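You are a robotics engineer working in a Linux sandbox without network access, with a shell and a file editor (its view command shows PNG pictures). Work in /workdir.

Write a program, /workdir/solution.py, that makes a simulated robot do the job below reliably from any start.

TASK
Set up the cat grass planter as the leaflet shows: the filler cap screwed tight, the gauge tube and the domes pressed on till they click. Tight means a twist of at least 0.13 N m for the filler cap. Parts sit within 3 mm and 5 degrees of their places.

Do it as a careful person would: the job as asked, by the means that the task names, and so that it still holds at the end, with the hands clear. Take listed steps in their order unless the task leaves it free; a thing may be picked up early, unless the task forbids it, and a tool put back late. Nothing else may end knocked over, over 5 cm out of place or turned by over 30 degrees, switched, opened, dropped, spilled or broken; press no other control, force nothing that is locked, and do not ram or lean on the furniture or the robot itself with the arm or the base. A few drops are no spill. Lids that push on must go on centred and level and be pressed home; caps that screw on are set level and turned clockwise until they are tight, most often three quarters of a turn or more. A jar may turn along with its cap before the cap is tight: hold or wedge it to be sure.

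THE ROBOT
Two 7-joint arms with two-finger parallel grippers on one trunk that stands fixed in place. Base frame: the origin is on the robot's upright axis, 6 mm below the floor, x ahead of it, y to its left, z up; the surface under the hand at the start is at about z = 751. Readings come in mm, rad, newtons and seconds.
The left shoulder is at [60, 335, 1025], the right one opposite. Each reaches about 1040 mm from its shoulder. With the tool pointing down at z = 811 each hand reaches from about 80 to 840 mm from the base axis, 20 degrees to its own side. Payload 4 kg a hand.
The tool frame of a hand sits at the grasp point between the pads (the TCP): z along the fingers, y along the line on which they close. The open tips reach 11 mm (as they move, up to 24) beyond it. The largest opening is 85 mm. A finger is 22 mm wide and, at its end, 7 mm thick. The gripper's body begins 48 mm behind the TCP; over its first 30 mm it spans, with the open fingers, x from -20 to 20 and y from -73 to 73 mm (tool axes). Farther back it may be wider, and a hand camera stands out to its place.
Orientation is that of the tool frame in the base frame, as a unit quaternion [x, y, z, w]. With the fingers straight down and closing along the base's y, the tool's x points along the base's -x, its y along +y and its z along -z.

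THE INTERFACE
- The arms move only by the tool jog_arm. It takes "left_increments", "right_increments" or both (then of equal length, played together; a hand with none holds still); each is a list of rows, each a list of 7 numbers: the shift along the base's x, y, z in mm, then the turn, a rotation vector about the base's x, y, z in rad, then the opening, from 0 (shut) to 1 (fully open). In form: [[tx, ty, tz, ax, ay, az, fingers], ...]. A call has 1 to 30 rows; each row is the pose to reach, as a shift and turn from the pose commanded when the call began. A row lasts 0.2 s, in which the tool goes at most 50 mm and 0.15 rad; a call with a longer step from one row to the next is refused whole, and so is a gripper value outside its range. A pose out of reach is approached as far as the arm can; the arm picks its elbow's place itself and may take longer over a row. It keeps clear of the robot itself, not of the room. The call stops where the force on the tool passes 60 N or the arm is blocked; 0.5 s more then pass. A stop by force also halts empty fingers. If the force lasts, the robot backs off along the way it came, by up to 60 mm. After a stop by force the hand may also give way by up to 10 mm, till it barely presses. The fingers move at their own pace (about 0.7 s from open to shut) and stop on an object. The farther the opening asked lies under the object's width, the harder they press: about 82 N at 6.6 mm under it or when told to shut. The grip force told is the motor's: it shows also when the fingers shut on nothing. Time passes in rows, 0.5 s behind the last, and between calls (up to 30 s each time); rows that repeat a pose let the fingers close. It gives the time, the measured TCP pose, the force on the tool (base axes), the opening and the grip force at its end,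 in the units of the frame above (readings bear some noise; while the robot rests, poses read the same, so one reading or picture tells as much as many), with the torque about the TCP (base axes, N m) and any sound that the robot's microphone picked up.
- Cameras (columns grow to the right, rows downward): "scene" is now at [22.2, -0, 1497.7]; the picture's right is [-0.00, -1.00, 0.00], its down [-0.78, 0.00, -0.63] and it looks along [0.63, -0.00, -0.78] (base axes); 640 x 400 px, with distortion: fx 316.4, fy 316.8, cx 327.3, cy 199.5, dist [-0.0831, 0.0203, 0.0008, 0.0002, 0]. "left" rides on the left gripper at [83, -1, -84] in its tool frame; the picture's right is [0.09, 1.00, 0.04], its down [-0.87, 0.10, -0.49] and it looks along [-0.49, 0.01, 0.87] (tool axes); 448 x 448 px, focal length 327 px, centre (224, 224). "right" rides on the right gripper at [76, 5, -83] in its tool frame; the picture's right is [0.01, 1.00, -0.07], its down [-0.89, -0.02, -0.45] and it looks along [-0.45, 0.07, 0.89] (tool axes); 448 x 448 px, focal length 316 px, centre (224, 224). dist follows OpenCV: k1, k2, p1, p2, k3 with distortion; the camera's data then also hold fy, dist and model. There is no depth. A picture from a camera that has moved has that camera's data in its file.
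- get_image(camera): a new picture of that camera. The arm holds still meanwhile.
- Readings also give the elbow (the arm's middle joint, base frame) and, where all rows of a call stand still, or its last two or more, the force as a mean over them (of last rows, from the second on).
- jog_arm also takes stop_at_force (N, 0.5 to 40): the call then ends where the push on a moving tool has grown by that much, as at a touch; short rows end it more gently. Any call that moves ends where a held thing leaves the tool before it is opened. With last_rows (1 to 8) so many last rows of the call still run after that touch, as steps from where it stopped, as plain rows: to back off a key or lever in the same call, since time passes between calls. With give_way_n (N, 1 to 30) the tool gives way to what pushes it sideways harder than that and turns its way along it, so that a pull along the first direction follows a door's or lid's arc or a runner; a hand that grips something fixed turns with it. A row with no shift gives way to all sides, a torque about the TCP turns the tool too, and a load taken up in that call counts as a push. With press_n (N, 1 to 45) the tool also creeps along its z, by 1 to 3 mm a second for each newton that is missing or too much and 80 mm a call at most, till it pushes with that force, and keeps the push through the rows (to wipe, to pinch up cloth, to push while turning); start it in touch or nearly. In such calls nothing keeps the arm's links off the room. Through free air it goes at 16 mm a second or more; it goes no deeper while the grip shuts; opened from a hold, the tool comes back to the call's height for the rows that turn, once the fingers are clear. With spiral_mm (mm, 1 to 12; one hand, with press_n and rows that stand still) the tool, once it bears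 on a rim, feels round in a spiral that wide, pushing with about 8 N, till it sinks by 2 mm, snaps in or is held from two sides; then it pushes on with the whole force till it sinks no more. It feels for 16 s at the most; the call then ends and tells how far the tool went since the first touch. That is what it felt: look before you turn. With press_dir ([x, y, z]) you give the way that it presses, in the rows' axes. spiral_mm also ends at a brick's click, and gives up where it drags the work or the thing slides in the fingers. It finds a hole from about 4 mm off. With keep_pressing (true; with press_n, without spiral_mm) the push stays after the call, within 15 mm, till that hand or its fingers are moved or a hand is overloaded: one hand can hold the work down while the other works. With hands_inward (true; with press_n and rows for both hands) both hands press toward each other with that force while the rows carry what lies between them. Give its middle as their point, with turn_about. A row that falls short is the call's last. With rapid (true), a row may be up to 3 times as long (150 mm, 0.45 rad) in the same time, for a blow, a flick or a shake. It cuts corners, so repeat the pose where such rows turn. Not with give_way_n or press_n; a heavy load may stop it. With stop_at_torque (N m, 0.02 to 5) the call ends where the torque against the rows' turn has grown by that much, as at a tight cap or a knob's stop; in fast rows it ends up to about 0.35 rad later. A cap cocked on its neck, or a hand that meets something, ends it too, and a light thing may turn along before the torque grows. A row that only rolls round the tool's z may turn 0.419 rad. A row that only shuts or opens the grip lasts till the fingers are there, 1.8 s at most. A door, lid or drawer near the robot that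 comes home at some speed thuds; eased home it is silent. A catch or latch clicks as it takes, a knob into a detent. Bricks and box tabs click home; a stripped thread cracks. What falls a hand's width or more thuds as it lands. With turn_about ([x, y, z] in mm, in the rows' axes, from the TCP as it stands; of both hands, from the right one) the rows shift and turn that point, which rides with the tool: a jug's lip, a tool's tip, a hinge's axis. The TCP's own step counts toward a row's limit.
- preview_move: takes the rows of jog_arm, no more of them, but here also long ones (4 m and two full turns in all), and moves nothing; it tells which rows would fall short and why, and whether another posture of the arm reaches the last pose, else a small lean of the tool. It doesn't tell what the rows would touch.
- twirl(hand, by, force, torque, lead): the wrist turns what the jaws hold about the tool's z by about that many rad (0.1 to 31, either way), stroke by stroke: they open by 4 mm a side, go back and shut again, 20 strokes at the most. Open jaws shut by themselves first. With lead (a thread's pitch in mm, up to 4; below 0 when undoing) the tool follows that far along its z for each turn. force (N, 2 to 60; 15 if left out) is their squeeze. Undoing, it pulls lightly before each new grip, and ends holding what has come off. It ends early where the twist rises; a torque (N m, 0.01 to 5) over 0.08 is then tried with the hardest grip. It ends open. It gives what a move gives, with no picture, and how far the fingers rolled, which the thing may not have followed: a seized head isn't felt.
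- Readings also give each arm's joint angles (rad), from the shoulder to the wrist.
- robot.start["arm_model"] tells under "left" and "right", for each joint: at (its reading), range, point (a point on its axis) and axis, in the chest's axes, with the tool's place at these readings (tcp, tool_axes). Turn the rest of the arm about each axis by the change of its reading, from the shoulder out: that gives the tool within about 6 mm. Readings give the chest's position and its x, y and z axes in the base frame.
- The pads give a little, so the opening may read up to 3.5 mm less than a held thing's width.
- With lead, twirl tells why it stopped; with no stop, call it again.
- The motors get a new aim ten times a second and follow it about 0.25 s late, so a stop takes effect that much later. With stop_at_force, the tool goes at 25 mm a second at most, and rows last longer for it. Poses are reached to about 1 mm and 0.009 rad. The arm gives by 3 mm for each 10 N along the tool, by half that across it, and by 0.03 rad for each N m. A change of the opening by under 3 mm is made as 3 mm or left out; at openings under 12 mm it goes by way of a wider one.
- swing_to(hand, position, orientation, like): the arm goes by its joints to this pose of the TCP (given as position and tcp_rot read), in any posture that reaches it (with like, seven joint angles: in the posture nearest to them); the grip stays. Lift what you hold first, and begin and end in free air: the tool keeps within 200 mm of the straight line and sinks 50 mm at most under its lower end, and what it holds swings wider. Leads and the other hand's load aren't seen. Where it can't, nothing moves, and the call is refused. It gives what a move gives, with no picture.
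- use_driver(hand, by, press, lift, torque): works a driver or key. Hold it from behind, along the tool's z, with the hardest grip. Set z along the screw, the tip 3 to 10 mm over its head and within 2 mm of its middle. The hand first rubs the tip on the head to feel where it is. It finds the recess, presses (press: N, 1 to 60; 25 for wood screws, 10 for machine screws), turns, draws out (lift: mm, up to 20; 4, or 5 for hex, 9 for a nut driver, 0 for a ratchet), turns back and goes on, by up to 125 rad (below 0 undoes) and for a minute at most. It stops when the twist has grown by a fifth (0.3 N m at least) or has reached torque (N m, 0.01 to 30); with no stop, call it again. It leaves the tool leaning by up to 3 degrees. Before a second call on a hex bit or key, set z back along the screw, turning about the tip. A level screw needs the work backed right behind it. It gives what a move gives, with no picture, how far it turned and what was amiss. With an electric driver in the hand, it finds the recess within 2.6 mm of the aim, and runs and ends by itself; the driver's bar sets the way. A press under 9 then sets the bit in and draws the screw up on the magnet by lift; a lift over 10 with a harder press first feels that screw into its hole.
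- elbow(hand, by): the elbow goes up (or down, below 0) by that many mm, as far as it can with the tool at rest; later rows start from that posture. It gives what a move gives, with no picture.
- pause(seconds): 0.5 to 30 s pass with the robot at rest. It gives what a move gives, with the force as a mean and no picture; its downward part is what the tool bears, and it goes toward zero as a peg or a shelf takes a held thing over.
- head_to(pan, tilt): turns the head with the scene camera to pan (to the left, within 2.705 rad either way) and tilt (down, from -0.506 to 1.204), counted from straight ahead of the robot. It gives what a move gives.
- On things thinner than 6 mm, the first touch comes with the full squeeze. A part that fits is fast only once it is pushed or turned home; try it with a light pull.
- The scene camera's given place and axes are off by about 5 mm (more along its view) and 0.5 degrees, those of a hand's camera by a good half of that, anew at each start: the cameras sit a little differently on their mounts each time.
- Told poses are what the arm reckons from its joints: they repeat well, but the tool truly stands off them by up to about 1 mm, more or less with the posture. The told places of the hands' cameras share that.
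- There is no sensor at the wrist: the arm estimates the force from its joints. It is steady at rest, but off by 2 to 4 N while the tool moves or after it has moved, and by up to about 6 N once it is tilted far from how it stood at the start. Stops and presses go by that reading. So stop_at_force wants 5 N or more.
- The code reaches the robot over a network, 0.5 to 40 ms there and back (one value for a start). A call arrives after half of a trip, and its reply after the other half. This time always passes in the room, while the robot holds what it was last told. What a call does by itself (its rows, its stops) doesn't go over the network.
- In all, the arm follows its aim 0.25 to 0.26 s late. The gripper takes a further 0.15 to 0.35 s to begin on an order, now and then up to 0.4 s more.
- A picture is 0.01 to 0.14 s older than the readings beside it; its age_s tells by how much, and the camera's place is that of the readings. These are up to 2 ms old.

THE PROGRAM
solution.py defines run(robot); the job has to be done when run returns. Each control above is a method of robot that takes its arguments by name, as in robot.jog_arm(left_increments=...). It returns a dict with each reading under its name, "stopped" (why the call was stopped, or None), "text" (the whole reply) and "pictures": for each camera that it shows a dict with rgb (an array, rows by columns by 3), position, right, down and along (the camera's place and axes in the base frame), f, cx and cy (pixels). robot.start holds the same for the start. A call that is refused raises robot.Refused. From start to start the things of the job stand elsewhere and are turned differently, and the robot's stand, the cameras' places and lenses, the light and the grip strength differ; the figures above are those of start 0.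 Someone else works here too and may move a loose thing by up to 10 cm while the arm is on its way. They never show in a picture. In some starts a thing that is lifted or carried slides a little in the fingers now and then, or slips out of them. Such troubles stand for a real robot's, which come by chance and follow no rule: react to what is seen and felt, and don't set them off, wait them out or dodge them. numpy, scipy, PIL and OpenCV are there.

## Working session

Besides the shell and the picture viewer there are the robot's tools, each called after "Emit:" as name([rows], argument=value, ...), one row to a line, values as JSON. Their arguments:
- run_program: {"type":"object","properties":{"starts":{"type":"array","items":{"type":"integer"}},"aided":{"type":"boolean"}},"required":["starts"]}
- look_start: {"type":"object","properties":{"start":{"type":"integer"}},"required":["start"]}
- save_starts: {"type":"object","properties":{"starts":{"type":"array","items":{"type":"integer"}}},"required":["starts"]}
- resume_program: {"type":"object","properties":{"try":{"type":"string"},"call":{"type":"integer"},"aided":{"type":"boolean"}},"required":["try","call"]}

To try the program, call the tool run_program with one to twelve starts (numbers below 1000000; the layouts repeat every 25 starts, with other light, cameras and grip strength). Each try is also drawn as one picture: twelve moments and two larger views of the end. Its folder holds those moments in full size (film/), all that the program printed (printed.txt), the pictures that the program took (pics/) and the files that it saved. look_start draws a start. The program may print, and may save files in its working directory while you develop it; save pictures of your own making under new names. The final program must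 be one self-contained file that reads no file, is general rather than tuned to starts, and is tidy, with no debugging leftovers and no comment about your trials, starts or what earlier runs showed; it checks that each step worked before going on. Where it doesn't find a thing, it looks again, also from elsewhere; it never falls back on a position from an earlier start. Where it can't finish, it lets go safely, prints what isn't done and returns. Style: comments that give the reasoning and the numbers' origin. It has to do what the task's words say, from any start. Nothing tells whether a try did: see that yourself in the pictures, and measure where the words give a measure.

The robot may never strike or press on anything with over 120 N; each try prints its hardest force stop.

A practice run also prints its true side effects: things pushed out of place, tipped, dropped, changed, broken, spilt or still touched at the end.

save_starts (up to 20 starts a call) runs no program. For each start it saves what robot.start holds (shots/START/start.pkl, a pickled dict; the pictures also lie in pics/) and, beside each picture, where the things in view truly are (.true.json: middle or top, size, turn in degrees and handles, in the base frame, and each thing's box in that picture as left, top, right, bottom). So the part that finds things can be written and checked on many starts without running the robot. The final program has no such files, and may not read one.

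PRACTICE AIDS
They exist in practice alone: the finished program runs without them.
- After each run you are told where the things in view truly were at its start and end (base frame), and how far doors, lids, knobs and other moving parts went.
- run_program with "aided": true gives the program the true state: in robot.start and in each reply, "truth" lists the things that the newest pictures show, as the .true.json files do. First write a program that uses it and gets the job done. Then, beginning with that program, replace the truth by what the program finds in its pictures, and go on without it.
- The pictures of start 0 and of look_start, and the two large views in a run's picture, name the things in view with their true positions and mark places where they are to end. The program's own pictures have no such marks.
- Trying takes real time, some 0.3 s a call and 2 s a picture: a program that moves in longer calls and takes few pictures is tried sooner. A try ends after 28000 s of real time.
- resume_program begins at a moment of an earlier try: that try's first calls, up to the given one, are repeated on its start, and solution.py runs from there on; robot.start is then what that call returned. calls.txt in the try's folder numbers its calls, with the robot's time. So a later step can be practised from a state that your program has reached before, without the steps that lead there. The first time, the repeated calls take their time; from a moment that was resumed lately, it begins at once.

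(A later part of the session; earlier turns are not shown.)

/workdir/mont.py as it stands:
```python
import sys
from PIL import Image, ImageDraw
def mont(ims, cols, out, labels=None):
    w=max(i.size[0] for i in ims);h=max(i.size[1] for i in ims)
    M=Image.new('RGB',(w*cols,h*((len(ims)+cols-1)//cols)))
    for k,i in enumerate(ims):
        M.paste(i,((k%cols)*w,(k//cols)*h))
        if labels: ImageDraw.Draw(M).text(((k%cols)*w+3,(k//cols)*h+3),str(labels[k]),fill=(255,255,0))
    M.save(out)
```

```bash
cd /workdir && python3 an.py 34 335 | head -100; cat runs/034_start335/printed.txt | head -50
```

```text
runs/034_start335 {'yellow pot': 3}
  gauge tube: [127] base [ 4.11 -3.7 -0.17] -0.72 q 0.91
  gauge tube: [131] base [ 1.23 -3.22 -0.4 ] -0.52 q 0.92
  yellow pot: [150] glance pot [-0.15 -0.01 0. ] q 0.00
  pellet in the yellow pot: [218] examined pellet [389.41 49.72 748.17] lean 87 to 89 q 0.00
  pellet in the yellow pot: [236] examined pellet [284.55 237.37 748.2 ] lean 87 to 92 q 0.00
  pellet in the yellow pot: [242] examined pellet [177.94 363.72 748.22] lean 87 to -86 q 0.15
  pellet in the yellow pot: [242] TROUBLE pellet in the yellow pot it is nowhere to be seen
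  pellet in the yellow pot: [257] examined pellet [284.86 237.4 748.18] lean 87 to 91 q 0.00
  pellet in the yellow pot: [263] examined pellet [177.84 406.17 748.2 ] lean 87 to -86 q 0.13
  pellet in the yellow pot: [283] felt left 0 [ -0.28 0.19 -12.68]
  pellet in the yellow pot: [283] TROUBLE pellet in the yellow pot it doesn't sit in its seat
  pellet in the yellow pot: [290] examined pellet [470.68 218.48 748.21] lean 93 to -91 q 0.28
  pellet in the yellow pot: [298] examined pellet [473.98 305.91 748.16] lean 93 to 89 q 0.37
  pellet in the yellow pot: [320] felt left 0 [ 0.15 -0.13 -12.08]
  pellet in the yellow pot: [320] TROUBLE pellet in the yellow pot it doesn't sit in its seat
  pellet in the yellow pot: [327] felt left 0 [ -0.06 -0.2 -12.08]
  pellet in the yellow pot: [327] TROUBLE pellet in the yellow pot it doesn't sit in its seat
  pellet in the yellow pot: [334] felt left 0 [ 0.18 -0.17 -11.58]
  pellet in the yellow pot: [334] TROUBLE pellet in the yellow pot it doesn't sit in its seat
  pellet in the yellow pot: [341] felt left 0 [ 0.29 0.13 -12.08]
  pellet in the yellow pot: [341] TROUBLE pellet in the yellow pot it doesn't sit in its seat
pellet in the yellow pot: it is nowhere to be seen
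pellet in the yellow pot: it doesn't sit in its seat
pellet in the yellow pot: it doesn't sit in its seat
pellet in the yellow pot: it doesn't sit in its seat
pellet in the yellow pot: it doesn't sit in its seat
pellet in the yellow pot: it doesn't sit in its seat
Not done: pellet in the yellow pot, pellet in the green pot, pellet in the orange pot, dome on the yellow pot, dome on the green pot, dome on the orange pot
```

```bash
cd /workdir && cat src/g_bench.py
```

```text
# ---------------------------------------------------------------- what lies where

# How many of each there are, and the likeness from which one is believed; clutter stays below it.
# Plain ones come first, so that a pot's inside or shadow isn't taken for a pellet or a dome.
KIT = {DECK: (1, 0.62), POT: (3, 0.62), CAP: (1, 0.6), FLOAT: (1, 0.6), PELLET: (3, 0.62), TUBE: (1, 0.45), DOME: (3, 0.42)}

# The leaflet's steps. x is the place along the trough, z the height of the part's underside over
# the board once it is set in, and entry how much higher it may first meet something on its way down.
Seat = namedtuple("Seat", "name shape x z entry")
POT_HUES = {"yellow pot": 52, "green pot": 120, "orange pot": 27}       # from the filler to the gauge
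STEPS = ([Seat("float", FLOAT, GAUGE, 8.0, 22), Seat("deck", DECK, 0.0, 56.0, 27),
          Seat("filler cap", CAP, FILLER, 80.0, 6), Seat("gauge tube", TUBE, GAUGE, 75.5, 14)] +
         [Seat(name, POT, x, 33.6, 40) for name, x in zip(POT_HUES, HOLES)] +
         [Seat(f"pellet in the {name}", PELLET, x, 38.3, 55) for name, x in zip(POT_HUES, HOLES)] +
         [Seat(f"dome on the {name}", DOME, x, 88.3, 17) for name, x in zip(POT_HUES, HOLES)])


class Thing:
    """A part of the kit."""

    def __init__(self, shape, pose, hue=0.0):
        self.shape, self.pose, self.hue = shape, pose, hue
        self.sure = True        # false while it has gone from its place, which is still kept clear of
        self.plain = True       # false if it may lie askew, and wants a close look before it is taken
        self.views = []         # the pictures of that close look
        self.hold = None        # its pose in the tool while a hand has it
        self.taken = None       # the same, as it was when the fingers closed
        self.seat = None
        self.fast = False       # screwed tight or clicked on

    @property
    def middle(self):
        return middle(self.shape, self.pose)

    def reverse(self):
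        """Notes that the part in the hand is the other way up than was thought."""
        self.pose, self.hold, self.taken = (end_for_end(self.shape, p) for p in (self.pose, self.hold, self.taken))


class Bench:
    """The board, the trough, which begins in its middle, and the parts seen so far."""

    def __init__(self, board):
        self.board, self.trough, self.things = board, board, []
        self.mirages = []       # shapes and places that a closer look didn't bear out

    def loose(self, shape=None):
        return [t for t in self.things if shape in (None, t.shape) and not t.seat and not t.hold]

    def seated(self, shape, x):
        return next((t for t in self.things if t.seat and t.shape is shape and t.seat.x == x), None)

    def missing(self, shape):
        return KIT[shape][0] - sum(t.sure for t in self.things if t.shape is shape)

    def suited(self, seat):
        """The loose parts that may go in the seat. Pots are told apart by the order of their hues."""
        if seat.shape is not POT:
            return self.loose(seat.shape)
        pots = sorted(self.loose(POT), key=lambda t: t.hue)
        seats = sorted(self.free_seats(POT), key=lambda s: POT_HUES[s.name])
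        return [pots[seats.index(seat)]] if len(pots) == len(seats) else []

    def top(self):
        """The height of the tallest thing; a standing float counts even before it is seen."""
        return max([self.board.p[2] + FLOAT.height] + [t.pose(t.shape.hull)[:, 2].max() for t in self.things if not t.hold])

    def skyline(self):
        """A function that tells the height of whatever is within about 10 mm of the spots under
        some points. Off the board, and on it while a part is missing, anything may stand."""
        def cells(points):
            return np.clip(self.board.local(points)[..., :2] / 2 + 400, 0, 799).astype(np.int32)

        rim = TROUGH.edges[:, 2] > 50
        solids = [self.board(grid((-490, 490), (-700, 220)))] if not any(map(self.missing, KIT)) else []
        if solids:
            solids += [self.trough(TROUGH.edges[rim, :3]), self.trough(grid((-155, 155), (-50, 50), (6,)))]
            solids += [self.board(circle(18, 12, x, y)[:, :3]) for x, y in RING_PLACES]
            solids += [t.pose(t.shape.hull) for t in self.things if not t.hold]
        heights = np.full((800, 800), self.top(), np.float32)
        for points in sorted(solids, key=lambda points: points[:, 2].max()):
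            cv2.fillConvexPoly(heights, cv2.convexHull(cells(points)), float(points[:, 2].max()))
        heights = cv2.dilate(heights, cv2.getStructuringElement(cv2.MORPH_ELLIPSE, (11, 11)))
        return lambda points: heights.T[tuple(np.moveaxis(cells(points), -1, 0))]

    def clearance(self, points, ignore=(), fixtures=True):
        """How near the points come to any part, and to the trough and the board's rings."""
        solids = [(t.shape.bulk, t.pose, t.shape.radius + t.shape.height) for t in self.things
                  if t not in ignore and not t.hold]
        solids += [(TROUGH.bulk, self.trough, 180), (RINGS, self.board, 380)] * fixtures
        nearest, points = 99.0, points[points[:, 2] < self.board.p[2] + 150]
        for bulk, pose, size in solids:
            near = points[np.abs(points - pose.p).max(1) < size + 45]
            nearest = bulk(pose.local(near)).min(initial=nearest)
        return nearest

    # ---- the planter

    @property
    def base(self):
        """The pose of what shows best of the planter: the trough, or the deck once that is on."""
        deck = self.seated(DECK, 0)
        return deck.pose if deck else self.trough

    def over_planter(self, points):
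        return (np.abs(self.trough.local(points)[..., :2]) < (147, 29)).all(-1)

    def seat_pose(self, seat):
        pot = self.seated(POT, seat.x)
        spot = pot.pose.p if pot else self.base([seat.x, 0, 0])
        return Pose([*spot[:2], self.board.p[2] + seat.z], self.base.R)

    def free_seats(self, shape):
        return [seat for seat in STEPS if seat.shape is shape and not self.seated(shape, seat.x)]

    def seat_of(self, thing):
        """The seat in which a loose part rightly sits, as it may after slipping from the fingers; or None."""
        for seat in self.free_seats(thing.shape):
            target = self.seat_pose(seat)
            turned = thing.shape is DECK and thing.pose.R[:, 0] @ target.R[:, 0] < np.cos(rad(1.5))
            there = np.linalg.norm(thing.middle - middle(thing.shape, target)) < 3 and thing.pose.lean < rad(5)
            if there and not turned and thing in self.suited(seat):
                return seat
        return None

    def planter(self, only=None):
        """The planter, as far as it is built, as one shape in the base's frame; with the edges of
        only one part if so asked. Long edges are thinned out, as they look alike all along.
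        The tube and the domes show too faintly to count, and so does what is behind them."""
        shape = DECK if self.seated(DECK, 0) else TROUGH
        parts = [(t, self.base.inverse() * t.pose) for t in self.things if t.seat and t.shape is not DECK]
        lengthwise = np.abs(shape.edges[:, 3]) == 1
        edges = [] if only else [shape.edges[lengthwise][::2], shape.edges[~lengthwise]]
        for thing, pose in parts:
            own = np.hstack([pose(thing.shape.edges[:, :3]), thing.shape.edges[:, 3:] @ pose.R.T])
            edges += [own[own[:, 2] > 25]] * (only in (None, thing) and thing.shape not in (TUBE, DOME))
        bulks = [lambda P, bulk=t.shape.bulk, pose=pose: bulk(pose.local(P)) for t, pose in parts]
        return Shape(union(shape.bulk, *bulks), edges, shade=shape.shade)

    def track(self, view, far=False):
        """Measures the planter's place afresh; tells whether it was found. The trough slides easily,
        and this also takes out the arm's error in this posture. From close up one hole looks like
        the next, so a shift of more than a few mm is believed only from far off."""
        shape, base = self.planter(), self.base
        if far:
            guesses = sweep(view, [shape], base.p, grid(*[np.arange(-130, 131, 3)] * 2), 5,
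                            heading(base.R[:, 0]) + rad(np.arange(-40, 41, 2)))
        else:
            shifts = grid(np.arange(-120, 121, 1.5), np.arange(-12, 13, 1.5)) @ base.R.T
            guesses = base, base.moved(shifts[view.score(shape, base, shifts).argmax()])
        fits = [fit_level([view], [shape], guess, [1.5, 1.5, 0.4, rad(1)]) for guess in guesses]
        pose, found = max(fits, key=lambda f: f[1] - 0.005 * min(np.linalg.norm(f[0].p - base.p), 15))
        log("base", pose.p - base.p, f"{np.degrees(wrap(heading(pose.R[:, 0]) - heading(base.R[:, 0]))):.2f} q {found:.2f}")
        moved = np.linalg.norm(pose.p - base.p)
        if found < (0.35 if moved < 3 else 0.45) or moved > 5 and not far:
            return False
        change = pose * base.inverse()
        change.p[2] = 0
        self.trough = change * self.trough
        for thing in self.things:
            if thing.seat:
                thing.pose = change * thing.pose
        return True

    def centre(self, view, thing):
        """Measures where a part sits within the play of its seat; tells whether it was seen there."""
        if thing.shape is DECK:
            pose, found = refind([view], DECK, thing.pose)
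            shift = (pose.p - thing.pose.p) * (1, 1, 0)
            found *= np.linalg.norm(pose(DECK.skin) - thing.pose(DECK.skin), axis=1).max() < 4
        else:
            pose, found = fit_level([view], [self.planter(thing)], self.base, [0.8, 0.8, 0.01, 1e-5])
            shift = pose.p - self.base.p
        log("centre", NAMES[thing.shape], shift, f"q {found:.2f}")
        if found > 0.3:
            thing.pose = thing.pose.moved(shift)
        return found > 0.25

    # ---- the loose parts

    def verify(self, views, thing):
        """Sees whether a loose part is still there, and where exactly. A middling likeness,
        as in the hand's shadow, changes nothing; an empty place has next to none."""
        shape, enough = thing.shape, KIT[thing.shape][1]
        pose, quality = refind(views, shape, thing.pose)
        thing.sure = quality > 0.6 * enough
        if quality < 0.85 * enough or np.linalg.norm(pose.p - thing.pose.p) > 4: log("doubt" if thing.sure else "gone", NAMES[thing.shape], thing.middle, pose.p - thing.pose.p, f"q {quality:.2f}")  # DEV
        if quality > 0.85 * enough:
            if np.linalg.norm(pose.p - thing.pose.p) > 5:
                thing.views = []
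            thing.pose = refine(views + thing.views, shape, pose)[0] if thing.views else pose

    def update(self, views):
        """Checks the known parts against the pictures, then seeks those that are missing."""
        for thing in self.loose():
            clear = [view for view in views if in_sight(view, thing.shape, thing.pose) and not self.screened(view, thing)]
            if clear and thing.sure:
                self.verify(clear, thing)
        z = self.board.p[2]
        grounds = [(z, lambda P: (beyond_board(self.board, P) < 4) & ~self.over_planter(P)),
                   (z - BOARD_THICK, lambda P: np.abs(beyond_board(self.board, P) - 200) < 200)]
        for shape in KIT:
            self.seek(views, shape, grounds)

    def seek_on_planter(self, view, shape):
        """Seeks a part that fell: in a seat, in the trough or across it, on the deck or the pots."""
        seats = [pose for pose in map(self.seat_pose, self.free_seats(shape)) if in_sight(view, shape, pose)]
        self.adopt([view], shape, [refine([view], shape, pose) for pose in seats], 0.8 * KIT[shape][1], anywhere=True)
        heights = [59] if shape is DECK else [8] if shape is FLOAT else [74, 93]
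        self.seek([view], shape, [(self.board.p[2] + z, self.over_planter) for z in heights])

    def screened(self, view, thing):
        """Whether other things hide much of this one."""
        points = thing.pose(thing.shape.skin)
        others = [(t.shape, t.pose) for t in self.things if t is not thing and t.sure and
                  np.linalg.norm(t.middle - thing.middle) < 160 + t.shape.radius] + [(TROUGH, self.trough)]
        return np.any([hidden(shape.bulk, pose.local(points), pose.local(view.camera.p))
                       for shape, pose in others], axis=0).mean() > 0.3

    def vacant(self, shape, pose):
        """Whether nothing known is where this part would be."""
        point, girth = middle(shape, pose), min(shape.radius, 14) - 5
        for t in self.things:
            at = t.pose.local(point)
            if t.shape is DECK:
                inside = (np.abs(at[:2]) < (145, 27)).all() and not t.seat
            else:
                inside = t.shape.solid(at) < girth
            if inside and t.sure and not t.hold:
                return False
        return TROUGH.bulk(self.trough.local(point)) > girth

    def mirage(self, shape, pose):
        """How often a closer look or a touch failed to find such a part there."""
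        return sum(s is shape and np.linalg.norm(middle(shape, pose) - point) < 10 for s, point in self.mirages)

    def candidates(self, views, shape, rests, grounds):
        """Fitted poses of a round part with their likeness."""
        tried, found = [], []
        for view in views:
            poses = (p for p in suggest(view, shape, rests, grounds) if in_sight(view, shape, p) and self.vacant(shape, p))
            for pose in islice(poses, 12):
                if not any(np.linalg.norm(pose.p - p.p) < 8 and pose.axis @ p.axis > 0.9 for p in tried):
                    tried.append(pose)
                    found.append(settle(views, self.board, shape, pose))
        return found

    @staticmethod
    def deck_candidates(views, z, under):
        found = []
        for view in views:
            spots = view.on_plane(grid(np.arange(60, 390, 4), np.arange(20, 330, 4))[:, :2], z + 18) - UP * 18
            spots = spots[under(spots)]
            if len(spots) and not any(quality > 0.75 for _, quality in found):
                centre = view.on_plane(np.array([224, 140]), z)
                found += [fit_deck([view], pose) for pose in sweep(view, [DECK], centre, spots - centre, 2)
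                          if view.shows(pose(DECK.skin)).mean() > 0.9]
        return found

    def seek(self, views, shape, grounds):
        """Adds what it can find of the missing parts of this shape, standing or else lying."""
        if not self.missing(shape):
            return
        if shape is DECK:
            found = self.deck_candidates(views, *grounds[0])
        else:
            found = self.candidates(views, shape, [shape.resting(UP)], grounds)
            self.adopt(views, shape, found, KIT[shape][1] + (1 if shape is TUBE else 0.15))
            if self.missing(shape):
                # A dome is so round that it passes for lying from any side.
                lying = self.candidates(views, shape, [shape.lying(yaw) for yaw in rad(np.arange(0, 360, 20))], grounds)
                found += [(pose, quality - 0.15 * (shape is DOME)) for pose, quality in lying]
        self.adopt(views, shape, found, KIT[shape][1])

    def adopt(self, views, shape, found, enough, anywhere=False):
        """Notes the parts that can be believed, each in the stead of its like that has gone, if any."""
        for pose, quality in sorted(found, key=lambda f: -f[1]):
            believed = quality > enough + 0.1 * self.mirage(shape, pose)
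            if not (believed and self.missing(shape) and (anywhere or self.vacant(shape, pose))):
                continue
            thing = Thing(shape, pose, self.hue(views, pose) if shape is POT else 0.0)
            kin = sorted((t for t in self.things if t.shape is shape),
                         key=lambda t: (abs(t.hue - thing.hue), t.sure, np.linalg.norm(t.middle - thing.middle)))
            strayed = bool(kin) and not kin[0].sure
            if strayed:
                self.things.remove(kin[0])
                # Rolling or being shifted doesn't swap a part's ends.
                if shape in TWO_FACED and kin[0].pose.axis @ pose.axis < -0.7:
                    thing.pose = end_for_end(shape, pose)
            elif len(kin) == KIT[shape][0]:
                continue
            doubtful = strayed or shape is TUBE or shape is not DECK and near_edge(self.board, shape, pose)
            thing.plain = pose.lean < 0.07 and not doubtful
            thing.plain |= self.mirage(shape, pose) > 1     # it keeps showing, so the fingers shall decide
            self.things.append(thing)
            log("found", NAMES[shape], thing.middle.round(), f"lean {np.degrees(pose.lean):.0f} q {quality:.2f} hue {thing.hue:.0f}")

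    def propped(self, thing, pose):
        """Whether the part could rest in this pose, against something else."""
        hull = pose(thing.shape.hull)
        held_up = self.clearance(hull, [thing]) < 4 or near_edge(self.board, thing.shape, pose)
        return held_up and (hull[:, 2] > floor_at(self.board, hull) - 4).mean() > 0.95

    def examine(self, thing, views):
        """Finds from pictures from two sides how a part lies; it may lean on anything."""
        shape, enough = thing.shape, KIT[thing.shape][1]
        views = [view for view in views if in_sight(view, shape, thing.pose)]
        pose, quality = refind(views, shape, thing.pose) if views else (thing.pose, 0.0)
        if views and shape is DECK:
            pose, quality = fit_deck(views, pose, 4)
        elif views:
            start = pose if np.linalg.norm(pose.p - thing.pose.p) > 4 else thing.pose
            guesses = [start] + [end_for_end(shape, start)] * bool(start.lean > 1 and shape not in TWO_FACED)
            # From one side alone, a standing tube and a lying one look alike.
            rests = [shape.resting(UP)] if on_side(start) else [shape.lying(yaw) for yaw in rad(np.arange(0, 180, 20))]
            spot = np.array([*thing.middle[:2], floor_at(self.board, thing.middle)])
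            others = [refind(views, shape, rest.moved(spot))[0] for rest in rests if shape is TUBE]
            fits = [settle(views, self.board, shape, guess) for guess in guesses + others]
            free = [fit_round(views, shape, guess.moved(0, tip, middle(shape, guess)), 6, rad(12))
                    for guess in guesses for tip in [0 * UP, *(0.3 * level(a) for a in rad([0, 90, 180, 270]))]]
            log("examine", np.round([q for _, q in fits + free], 2), [int(self.propped(thing, p)) for p, _ in free])
            # A free fit always does a little better, so it has to do clearly better to be believed.
            fits += [(pose, quality - 0.07) for pose, quality in free if self.propped(thing, pose)]
            pose, quality = max(fits, key=lambda f: f[1])
        log("examined", NAMES[shape], middle(shape, pose), f"lean {np.degrees(pose.lean):.0f} to {np.degrees(heading(pose.axis)):.0f} q {quality:.2f}")
        thing.sure = quality > 0.8 * enough
        if thing.sure:
            thing.pose, thing.views, thing.plain = pose, views, True
        else:
            self.mirages.append((shape, thing.middle))

    @staticmethod
    def hue(views, pose):
        """A pot's hue where it is lit best, as in the shade it takes on the colours around it."""
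        skin, colours = pose(np.vstack([POT.skin, circle(17, 57)[:, :3]])), []
        for view in views:
            uv = np.round(view.project(skin))[None]
            own = in_sight(view, POT, pose) & view.shows(skin) & (view.sample(view.tinted(POT), uv)[0] > 0)
            colours.append(view.sample(view.hsv, uv)[0, own])
        hue, _, value = np.vstack(colours).T
        return np.median(hue[value >= np.median(value)])
```

```bash
cd /workdir && grep -n -i "pellet" runs/034_start335/log.txt | cut -c1-220 | head -70
```

```text
12:[25] found pellet [ 620. -138.  776.] lean 0 q 0.92 hue 0
13:[25] found pellet [ 681. -223.  776.] lean 0 q 0.92 hue 0
14:[25] found pellet [388.  51. 748.] lean 87 q 0.69 hue 0
126:[214] == pellet in the yellow pot
128:[218] examined pellet [389.41  49.72 748.17] lean 87 to 89 q 0.00
129:[229] found pellet [282. 239. 748.] lean 87 q 0.63 hue 0
131:[236] examined pellet [284.55 237.37 748.2 ] lean 87 to 92 q 0.00
132:[238] found pellet [182. 362. 748.] lean 87 q 0.68 hue 0
134:[242] examined pellet [177.94 363.72 748.22] lean 87 to -86 q 0.15
135:[242] TROUBLE pellet in the yellow pot it is nowhere to be seen
136:[250] found pellet [282. 239. 748.] lean 87 q 0.63 hue 0
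138:[257] examined pellet [284.86 237.4  748.18] lean 87 to 91 q 0.00
139:[259] found pellet [182. 406. 748.] lean 87 q 0.72 hue 0
141:[263] examined pellet [177.84 406.17 748.2 ] lean 87 to -86 q 0.13
142:[279] found pellet [700. 155. 815.] lean 0 q 0.58 hue 0
145:[283] TROUBLE pellet in the yellow pot it doesn't sit in its seat
146:[286] found pellet [468. 218. 748.] lean 87 q 0.66 hue 0
148:[290] examined pellet [470.68 218.48 748.21] lean 93 to -91 q 0.28
149:[294] found pellet [475. 306. 748.] lean 87 q 0.64 hue 0
151:[298] examined pellet [473.98 305.91 748.16] lean 93 to 89 q 0.37
152:[312] found pellet [696. 158. 815.] lean 0 q 0.75 hue 0
154:[316] examined pellet [697.91 158.74 814.6 ] lean 0 to 110 q 0.72
157:[320] TROUBLE pellet in the yellow pot it doesn't sit in its seat
158:[323] found pellet [699. 157. 815.] lean 0 q 0.99 hue 0
161:[327] TROUBLE pellet in the yellow pot it doesn't sit in its seat
162:[330] found pellet [698. 157. 815.] lean 0 q 0.98 hue 0
165:[334] TROUBLE pellet in the yellow pot it doesn't sit in its seat
166:[337] found pellet [699. 157. 815.] lean 0 q 0.99 hue 0
169:[341] TROUBLE pellet in the yellow pot it doesn't sit in its seat
```

```bash
cd /workdir && cat src/f_find.py src/c_parts.py
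```

```text
# ---------------------------------------------------------------- finding things

SIGHT = 520.0       # farther off than this, a part is too few pixels wide to be told for sure


def middle(shape, pose):
    return pose(UP * shape.height / 2)


def end_for_end(shape, pose):
    return pose * Pose(UP * shape.height, turn([np.pi, 0, 0]))


def beyond_board(board, points):
    """How far the points lie outside the board's edge (negative on the board)."""
    return (np.abs(board.local(points)[..., :2]) - BOARD_HALF).max(-1)


def floor_at(board, points):
    return board.p[2] - BOARD_THICK * (beyond_board(board, points) > 0)


def in_sight(view, shape, pose):
    """Whether the picture shows the part from near enough, and from at least 30 degrees above."""
    ray = view.camera.p - pose.p
    near = np.linalg.norm(ray) < min(SIGHT, 2 * ray[2])
    return near and view.shows(pose(shape.skin)).mean() > (0.3 if shape is DECK else 0.75)


def tint_factor(shape, pose, share):
    """What is left of an outline's score if only this share of the part has its colour. A clear part
    takes on other colours and a standing one has its shade, but one on its side shows it all over."""
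    if shape.clear:
        return np.clip(share / 0.3, 0.5, 1.0)
    return np.minimum(share / (0.9 if on_side(pose) else 0.6), 1.0)


def likeness(view, shape, pose):
    """How much the picture looks like this part at this pose, by outline and by colour, 0 to 1."""
    skin = pose(shape.skin)
    skin = skin[view.shows(skin)]
    if len(skin) < 3:
        return 0.0
    share = view.sample(view.tinted(shape), view.project(skin)[None]).mean()
    return float(view.score(shape, pose, np.zeros((1, 3)))[0] * tint_factor(shape, pose, share))


def suggest(view, shape, rests, grounds):
    """Poses, likeliest first, at which the picture may show the part in one of these rest poses.
    Each ground is a height and a test for the points that it lies under."""
    tinted = view.tinted(shape) * (view.covered == 0)
    pixels = 2 * np.argwhere(cv2.blur(tinted, (15, 15))[::2, ::2] > 0.15)[:, ::-1]
    tile = pixels // 64 @ [1, 100]
    found = []
    for rest, (z, under) in product(rests, grounds):
        up = middle(shape, rest)[2]
        spots = view.on_plane(pixels, z + up) - UP * up
        possible = under(spots) & (np.linalg.norm(spots - view.camera.p, axis=1) < min(SIGHT, 2 * (view.camera.p[2] - z)))
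        for t in np.unique(tile[possible]):
            near = spots[possible & (tile == t)]
            skin = view.project(rest(shape.skin) + near[:, None])
            share = (view.sample(tinted, skin) * ((skin > 0) & (skin < view.size)).all(-1)).mean(1)
            near, share = near[share > 0.45], share[share > 0.45]
            if len(near):
                centre = near.mean(0)
                score = view.score(shape, rest.moved(centre), near - centre) * tint_factor(shape, rest, share)
                found.append((score.max(), rest.moved(near[score.argmax()])))
    return [pose for score, pose in sorted(found, key=lambda f: -f[0]) if score > 0.4]


def fit_round(views, shape, pose, height=0.5, lean=rad(0.3)):
    """Fits a round part, with this much doubt about its height and lean; returns pose and likeness."""
    def model(x):
        moved = pose.moved(x[:3], x[3:], middle(shape, pose))
        return [(view, view.camera, shape, moved) for view in views]
    x, _ = fit(model, [4, 4, height, lean, lean, rad(10) * np.sin(pose.lean) + 1e-4], (5, 3, 2))
    pose = model(x)[0][3]
    return pose, np.mean(sorted(likeness(view, shape, pose) for view in views)[-2:])


def near_edge(board, shape, pose):
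    return -12 < beyond_board(board, middle(shape, pose)) < shape.radius + 15


def settle(views, board, shape, pose):
    """Fits a loose round part to the views that show it, in a pose in which it can rest."""
    views = [view for view in views if in_sight(view, shape, pose)]
    if not views:
        return pose, 0.0
    if not near_edge(board, shape, pose):
        return fit_round(views, shape, pose)
    if pose.lean > rad(50):
        return fit_round(views, shape, pose, 4, rad(5))
    # Near the board's edge it stands on the board, on the table, or leans from the one to the other.
    # Where its top is, which shows best, tells which of these can be.
    r, h = shape.radius_at(0), shape.height - 3
    top = fit_round(views, shape, pose, 4, rad(8))[0](UP * h)
    at = board.local(top)
    outward = board.R @ (at - np.clip(at, [-BOARD_HALF[0], -BOARD_HALF[1], -999], [*BOARD_HALF, 999]))
    over, options = np.linalg.norm(outward), []
    if not 5 < over < r - 3:
        flat, quality = fit_round(views, shape, Pose([*top[:2], board.p[2] - BOARD_THICK * (over > 5)]))
        options.append((quality - 0.05, flat, quality))
    if over > 5:
        chord = (over + r + np.sqrt(max((over + r) ** 2 - 4 * BOARD_THICK * h, 0))) / 2
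        sine = min(BOARD_THICK / chord, 0.45)
        leaning = shape.resting(unit(outward) * sine + UP * np.sqrt(1 - sine ** 2))
        leaning = leaning.moved([*(top - leaning(UP * h))[:2], board.p[2] - BOARD_THICK])
        leaning, quality = fit_round(views, shape, leaning, 0.7, rad(1))
        options.append((quality, leaning, quality))
    return max(options, key=lambda option: option[0])[1:]


def sweep(view, shapes, centre, shifts, count, yaws=rad(np.arange(-180, 0, 3))):
    """The likeliest level poses of something long, tried at every shift and heading."""
    score = np.array([sum(view.score(shape, Pose(centre, turn(UP * yaw)), shifts, 1.5) for shape in shapes) for yaw in yaws])
    for _ in range(count):
        a, i = np.unravel_index(score.argmax(), score.shape)
        yield Pose(centre + shifts[i], turn(UP * yaws[a]))
        score[:, np.linalg.norm(shifts - shifts[i], axis=1) < 20] = 0


def fit_level(views, shapes, pose, spread, reaches=(5, 3, 2)):
    """Fits x, y, z and heading; returns the pose and the share of its edges that was found."""
    def model(x):
        moved = pose.moved(x[:3], UP * x[3])
        return [(view, view.camera, shape, moved) for view in views for shape in shapes]
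    x, found = fit(model, spread, reaches)
    return pose.moved(x[:3], UP * x[3]), np.mean(found)


def fit_deck(views, pose, height=0.5):
    """Fits the deck. It looks much the same a hole or two along, or end for end, so those are tried too."""
    spread = [3, 3, height, rad(2)]
    first = fit_level(views, [DECK], pose, spread)
    likes = [first[0] * Pose([holes * HOLES[2], 0, 0], turn(UP * yaw)) for holes in range(-2, 3) for yaw in (0, np.pi)]
    other = max((fit_level(views, [DECK], like, spread) for like in likes), key=lambda f: f[1])
    return other if other[1] > first[1] + 0.05 else first


def refine(views, shape, pose):
    return fit_deck(views, pose) if shape is DECK else fit_round(views, shape, pose)


def refind(views, shape, pose):
    """Fits a part where it was, unless it has clearly rolled or been nudged a little way from there.
    The deck is sought far along its length, as its long edges fit wherever it has slid to that way."""
    near = np.arange(-15, 16, 1.5)
    shifts = grid(np.arange(-120, 121, 1.5), near) @ pose.R.T if shape is DECK else grid(near, near)
    shift = shifts[sum(view.score(shape, pose, shifts) for view in views).argmax()]
    stayed = refine(views, shape, pose)
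    rolled = refine(views, shape, pose.moved(shift)) if np.linalg.norm(shift) > 2.5 else stayed
    return rolled if rolled[1] > max(stayed[1] + 0.15, 0.45) else stayed


def balance_on_board(view, board):
    """Takes the board's grey as neutral, which removes the camera's colour cast and exposure."""
    points = board(grid(np.arange(-395, 400, 10), np.arange(-155, 160, 10)))
    points = points[view.shows(points)]
    if len(points) > 20:
        colours = view.sample(view.raw, view.project(points)[None])[0] + 1
        alike = np.abs(np.log(colours[:, None] / colours[::10])).max(-1) < 0.12
        pale = np.ptp(colours[::10], axis=1) < 0.3 * colours[::10].max(1)
        dark = colours[::10].mean(1) < 165
        view.balance(np.median(colours[alike[:, (alike.sum(0) * (0.05 + pale * dark)).argmax()]], 0))


def calibrate(views, trough):
    """Finds how a hand's camera truly sits, from the pads and from the trough seen from several sides.
    Returns the camera's pose against its told one, and the trough's pose."""
    shifts = grid(*[np.arange(-7, 7.1, 0.7)] * 2, np.arange(-13.5, 14, 1.5))
    mount = Pose(shifts[sum(view.score(PADS, view.tool, -shifts @ view.told.R.T) for view in views).argmax()])
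    for view in views:
        view.camera = view.told * mount
    shifts = grid(*[np.arange(-70, 71, 2.5)] * 2, (-8, 0, 8))
    turns = [trough.moved(0, UP * yaw) for yaw in rad([-2, -1, 0, 1, 2])]
    score = np.array([sum(view.score(TROUGH, pose, shifts, 1.5) for view in views[-3:]) for pose in turns])
    a, i = np.unravel_index(score.argmax(), score.shape)

    def unpack(x):
        return mount.moved(x[:3], x[3:6]), turns[a].moved(shifts[i] + x[6:9], UP * x[9])

    def model(x):
        sits, pose = unpack(x)
        return [(view, view.told * sits, *seen) for view in views for seen in ((PADS, view.tool), (TROUGH, pose))]
    x, found = fit(model, [2, 2, 2] + [rad(0.35)] * 3 + [4, 4, 6, rad(1)], (7, 5, 4, 2.5, 2))
    log("calibration", np.round(found, 2))
    if np.mean(found[-5::2]) < 0.4:
        raise Trouble("the trough doesn't show where the head saw it")
    for view, camera, _, _ in model(x):
        view.camera = camera
    return unpack(x)


# Sizes in mm, measured on the planter's parts in calibrated pictures. Each frame has its origin
# at the middle of the underside and z up. In the trough and the deck, x runs toward the gauge.
HOLES, FILLER, GAUGE = (-62.0, 0.0, 62.0), -117.0, 114.0
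BOARD_HALF, BOARD_THICK = (410.0, 170.0), 8.0

BOARD = Shape(box((-410, -170, -BOARD_THICK), (410, 170, 0)), [rectangle(*BOARD_HALF, 0)[::4]])
TROUGH = Shape(
    union(box((-155, -50, 0), (155, 50, 5)),
          hollow(box((-145, -27, 0), (145, 27, 61)), box((-141, -23, 8), (141, 23, 99))),
          hollow(lathe([(15, 0), (15, 29)], GAUGE), lathe([(10.7, 8), (10.7, 99)], GAUGE))),
    [rectangle(145, 27, 61), rectangle(141, 23, 61), rectangle(155, 50, 5)[::2],
     circle(15, 29, GAUGE), circle(10.7, 29, GAUGE)])
RING_PLACES = [(210, -50), (280, -50), (350, -50), (210, -125)]     # low rings that are fixed to the board
RINGS = union(*[lathe([(18, 0), (18, 12)], x, y) for x, y in RING_PLACES])
DECK = Shape(
    union(hollow(box((-145, -27, 6), (145, 27, 18.4)), *[lathe([(18.5, -9), (18.5, 30)], x) for x in HOLES]),
          lathe([(11.5, 18), (11.5, 29.5)], FILLER), lathe([(10, 18), (10, 27)], GAUGE)),
    [rectangle(145, 27, 18.4), circle(11.5, 29.5, FILLER), circle(7.5, 29.5, FILLER),
     circle(10, 27, GAUGE), circle(7, 27, GAUGE)] + [circle(18.5, 18.4, x) for x in HOLES], shade=0.7)
DECK.radius, DECK.height = 148.0, 30.0
DECK.skin = grid(np.linspace(-135, 135, 10), (-22, 22), (15,))
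DECK.hull = np.vstack([grid(np.linspace(-145, 145, 21), (-27, 0, 27), (3, 18.4)), grid((FILLER, GAUGE), (-10, 10), (0, 29.5))])
FLOAT = Round([(9.7, 0), (10, 18.3), (6, 20), (6, 77.5), (4, 80)], sharp=(0, 1, 3), slope=-3)
CAP = Round([(15.3, 0), (15.7, 17), (14, 18)], sharp=(0, 1))
TUBE = Round([(12.8, 0), (12.8, 35), (11, 37)], sharp=(0, 1, 2), clear=True)
TUBE.skin *= (0.5, 0.5, 1)      # its walls mirror the room; its own tint shows in the middle
POT = Round([(15.2, 0), (17.5, 40), (21.8, 40.2), (21.8, 53.4), (19.2, 53.5), (19.2, 59)],
            sharp=(0, 2, 3, 5), bore=[(12, 4), (14.5, 59)], slope=9)
PELLET = Round([(11, 0), (14, 63.5), (12, 65.5)], sharp=(0, 1), slope=2.7, shade=0.5)
DOME = Round([(21.6, 0), (21.4, 29), (20.3, 31), (8, 35)], sharp=(0, 2))
# In the hand's shade a dome shows by its silhouette alone.
HELD_DOME = Round([(22, 0), (21.7, 29), (20.5, 31.2), (8, 35)], sharp=(0, 1, 2, 3), clear=True)
TWO_FACED = (TUBE, CAP)         # their two ends look alike; only setting them on tells which is the open one

NAMES = {DECK: "deck", FLOAT: "float", CAP: "cap", TUBE: "tube", POT: "pot", PELLET: "pellet", DOME: "dome"}  # DEV

# Hue (degrees), saturation and value, lowest and highest, where the board's grey is 100. The
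# ranges are wide, as the colours vary; they only tell where it is worth looking for an outline.
TINTS = {
    FLOAT: [((-35, 0.5, 35), (26, 1, 999))],
    CAP: [((195, 0.3, 50), (250, 1, 999))],
    TUBE: [((160, 0.09, 45), (235, 0.48, 999))],
    POT: [((8, 0.45, 35), (72, 1, 999)), ((90, 0.27, 12), (165, 1, 999))],
    PELLET: [((0, 0.28, 12), (52, 1, 120))],
    DOME: [((55, 0.06, 50), (175, 0.42, 999))],
}


def tip_reach(gap):
    """How far the finger tips stand beyond the TCP: they swing on 57 mm links, 11 mm when open."""
    return np.sqrt(57.15 ** 2 - (gap / 2 - 5) ** 2) - 32.1


def finger_blocks(gap):
    """Corners, in the tool frame, of convex blocks that together cover both fingers."""
    g, tip = gap / 2, tip_reach(gap)
    # Each block is a side view as (y, z) corners and a half width in x.
    blocks = [([(g, tip), (g + 7.5, tip), (g + 14.5, tip - 7), (g + 14.5, tip - 40), (g, tip - 38)], 11),
              ([(g + 3, tip - 36), (g + 17, tip - 30), (g + 31, tip - 52), (g + 26, tip - 62), (g + 3, tip - 50)], 14),
              ([(g + 2, tip - 42), (g + 14, tip - 42), (20, -80), (5, -80)], 19.5),
              ([(g + 14, tip - 56), (g + 31, tip - 52), (73, -75), (45, -85)], 14)]
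    return [np.array([(x, side * y, z) for y, z in outline for x in (-half, half)])
            for side in (-1, 1) for outline, half in blocks]


def open_pads():
    """The edges that the hand's own camera sees on its wide open fingers, in the tool frame:
    tip and far side of each rubber pad, and the lit flank behind its 1.5 mm of rubber."""
    g, tip, edges = 42.6, tip_reach(85.2), []
    for s in -1, 1:
        edges += [line((-7, s * g, tip), (7, s * g, tip), 2), line((11, s * g, tip - 2.5), (11, s * (g + 6), tip - 2.5), 1)]
        edges += [line((x, s * y, tip - 6), (x, s * y, tip - 34), 4) for x, y in ((-11, g), (11, g + 1.5), (11, g + 6.8))]
    return Shape(box((0, 0, 0), (0, 0, 0)), edges)


PADS = open_pads()
```

```bash
cd /workdir && cat dev.py dev2.py devtail.py; ls runs/034_start335; ls runs/034_start335/pics | head -20
```

```text
import glob,pickle
exec(''.join(open(f).read() for f in sorted(glob.glob('/workdir/src/*.py'))))
from mont import *
np.set_printoptions(suppress=True,precision=2,linewidth=200)
def mkview(d,mount=None):
    h=d['cam']
    if h=='scene': return View(d)
    return View(d,mount,Pose(d[h+'_p'],Rotation.from_quat(d[h+'_q']).as_matrix()),d[h+'_gap'])
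def draw(v,items,s=2,half=None,out=None,mask=False):
    im=cv2.resize(v.raw.clip(0,255).astype(np.uint8),None,fx=s,fy=s,interpolation=cv2.INTER_CUBIC)
    if mask:
        cs,_=cv2.findContours(cv2.resize(v.covered,None,fx=s,fy=s),cv2.RETR_LIST,cv2.CHAIN_APPROX_NONE); cv2.drawContours(im,cs,-1,(255,0,255),1)
    c=None
    for sh,po in items:
        _,uv,_=v.outline(sh,po)
        for u in uv: cv2.circle(im,tuple(np.round(((u+.5)*s-.5)*16).astype(int)),12,(0,255,255),-1,cv2.LINE_AA,4)
        if c is None and len(uv): c=(uv.min(0)+uv.max(0))/2*s
    im=Image.fromarray(im)
    if half and c is not None: im=im.crop((int(c[0]-half*s),int(c[1]-half*s),int(c[0]+half*s),int(c[1]+half*s)))
    if out: im=im.resize((out,out),Image.LANCZOS)
    return im
def load(n,s="*",upto=450):
    f=open(glob.glob(f'/workdir/runs/{int(n):03d}_start{s}/rec.pkl')[0],'rb'); out=[]
    try:
        while len(out)<=upto: out.append(pickle.load(f))
        return out
    except (EOFError,pickle.UnpicklingError): return out
def views(C):
    R={};out=[]
    for i,(n,k,r) in enumerate(C):
        if isinstance(r,str): continue
        if n!='get_image': R.update(r); continue
        h=k['camera']; d=r['pictures'][h]
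        v=View(d) if h=='scene' else View(d,None,Pose(R[h+'_position'],Rotation.from_quat(R[h+'_tcp_rot']).as_matrix()),R[h+'_finger_gap'])
        v.cam,v.truth,v.call,v.orig=h,r.get('truth'),i,d['rgb']; out.append(v)
    return out

SURV=[(13,20)]+[(14,s) for s in (100,103,106,109,112,114,117,123)]
KN={'level float':'float','bamboo deck':'deck','seed pot':'pot','seeded peat pellet':'pellet','filler cap':'cap','gauge tube':'tube','sprouting dome':'dome','grass trough':'trough'}
def alltruth(V):
    out=[]
    for v in V:
        for t in v.truth or []:
            if t['name'] in KN and not any(o['name']==t['name'] and np.linalg.norm(np.subtract(o['centre'],t['centre']))<10 for o in out): out.append(dict(t,kind=KN[t['name']]))
    return out
def survey_views(n,s):
    CAL=pickle.load(open('/workdir/cal.pkl','rb')); V=views(load(n,s))[1:]
    for v in V:
        p,R,mp,mR=CAL[s,v.cam]; T=Pose(p,R); v.camera=v.told*Pose(mp,mR)
        P=T(np.stack([*np.meshgrid(np.arange(-390,391,20.),np.arange(-150,151,20.),[0])],-1).reshape(-1,3)); P=P[v.shows(P)]
        c=v.sample(v.raw,v.project(P)[None])[0]
        g=np.median(c,0); g=np.median(c[np.abs(c/g-1).max(1)<.25],0); v.balance(g); v.grey=g
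    return V,T
M0={'left':Pose([-0.84,-0.88,2.71],turn(rad([-0.29,0.4,-0.1]))),'right':Pose([-1.89,2.38,4.83],turn(rad([-0.16,0.1,0.07])))}
T0=Pose([659.7,31.9,759],turn(UP*rad(-92.1)))
def oldviews(n):
    V=[]
    for d in pickle.load(open(f'/workdir/runs/{n:03d}_start0/log.pkl','rb')):
        v=mkview(d,M0.get(d['cam'])); v.tag,v.cam,v.truth=d['tag'],d['cam'],d['truth']
        P=T0(grid(np.arange(-390,391,10.),np.arange(-150,151,10.))); P=P[v.shows(P)]
        if len(P)>20:
            c=v.sample(v.raw,v.project(P)[None])[0]; c=c[np.ptp(c,axis=1)<.25*c.max(1)]
            if len(c): v.balance(np.median(c,0))
        V.append(v)
    return V
def vivid(v,k=2.5):
    import copy; w=copy.copy(v); g=v.rgb.mean(-1,keepdims=True); w.raw=(g+(v.rgb-g)*k)*1.2; return w
import re
def runviews(n,s):
    """calibrated, balanced views of a run, by call number"""
    d=glob.glob(f'/workdir/runs/{int(n):03d}_start{s}')[0]; M={}
    for l in open(d+'/log.txt'):
        if 'calibrated' in l:
            a=[np.array(x.split(),float) for x in re.findall(r'\[([^\]]*)\]',l)[1:4]]; M[l.split()[2]]=Pose(a[0],turn(rad(a[1]))); tp=a[2]
    C=load(n,s); V=views(C); t=[t for v in V for t in v.truth or [] if t['name']=='grass trough']
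    T=Pose(tp,turn(UP*rad(t[0]['yaw'] if t else -90)))
    for v in V:
        if v.cam!='scene': v.camera=v.told*M[v.cam]; balance_on_board(v,T)
    return {v.call:v for v in V},T,C
def true_pose(v,kind,near):
    t=min([t for t in v.truth if KN.get(t['name'])==kind],key=lambda t:np.linalg.norm(np.subtract(t['centre'],near)))
    return Pose(np.array(t['centre'])-UP*t['size'][2]/2,turn(UP*rad(t['yaw']))),t
from dev import *
SH={v:k for k,v in NAMES.items()}
def loglines(n,s):
    L=[]
    for l in open(glob.glob(f'/workdir/runs/{int(n):03d}_start{s}/log.txt')[0]):
        m=re.match(r'\[(\d+)\] (.*)',l)
        if m: L.append((int(m[1]),re.sub(' +',' ',m[2])))
    return L
def true_bench(v,T,C):
    """bench with seated things from the truth at the view's call"""
    B=Bench(T); seen={}
    for nm,k,r in C[:v.call+1]:
        for t in ([] if isinstance(r,str) else r.get('truth') or []):
            if KN.get(t['name']) in('trough','deck'): seen[KN[t['name']]]=t
    def P(t,z): return Pose([*t['centre'][:2],T.p[2]+z],turn(UP*rad(t['yaw'])))
    B.trough=P(seen['trough'],0); d=seen['deck']
    if abs(d['centre'][2]-T.p[2]-70)<4 and np.linalg.norm(np.subtract(d['centre'][:2],B.trough.p[:2]))<20:
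        th=Thing(DECK,P(d,56)); th.seat=STEPS[1]; B.things.append(th)
    for nm,k,r in C[:v.call+1][::-1]:
        for t in ([] if isinstance(r,str) else r.get('truth') or []):
            sh=SH.get(KN.get(t['name']))
            if sh is None or sh is DECK: continue
            for seat in B.free_seats(sh):
                if np.linalg.norm(middle(sh,B.seat_pose(seat))-t['centre'])<7:
                    th=Thing(sh,B.seat_pose(seat).moved(-UP*6*(sh is CAP and t['centre'][2]-T.p[2]<86))); th.seat=seat; B.things.append(th)
    return B


import pickle, traceback, time
np.set_printoptions(suppress=True, precision=2, linewidth=200)
class Recorder:
    def __init__(s, robot):
        s.robot, s.start, s.Refused = robot, robot.start, robot.Refused
        s.f = open('rec.pkl', 'wb'); pickle.dump(('start', {}, dict(robot.start)), s.f); s.n = 0
    def __getattr__(s, name):
        def call(**k):
            try:
                r = getattr(s.robot, name)(**k)
            except s.Refused as e:
                pickle.dump((name, k, str(e)), s.f); s.f.flush(); s.n += 1; raise
            pickle.dump((name, k, dict(r)), s.f); s.f.flush(); s.n += 1
            return r
        return call
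_run = run
def run(robot):
    global log
    rec = Recorder(robot); f = open('log.txt', 'w')
    def log(*a): print(f'[{rec.n}]', *a, file=f, flush=True)
    _run(rec)
calls.txt
film
film.png
log.txt
pics
printed.txt
rec.pkl
solution.py
000_left.json
000_left.png
000_right.json
000_right.png
000_scene.json
000_scene.png
005_scene.json
005_scene.png
008_left.json
008_left.png
010_left.json
010_left.png
012_left.json
012_left.png
015_left.json
015_left.png
017_left.json
017_left.png
022_right.json
022_right.png
```

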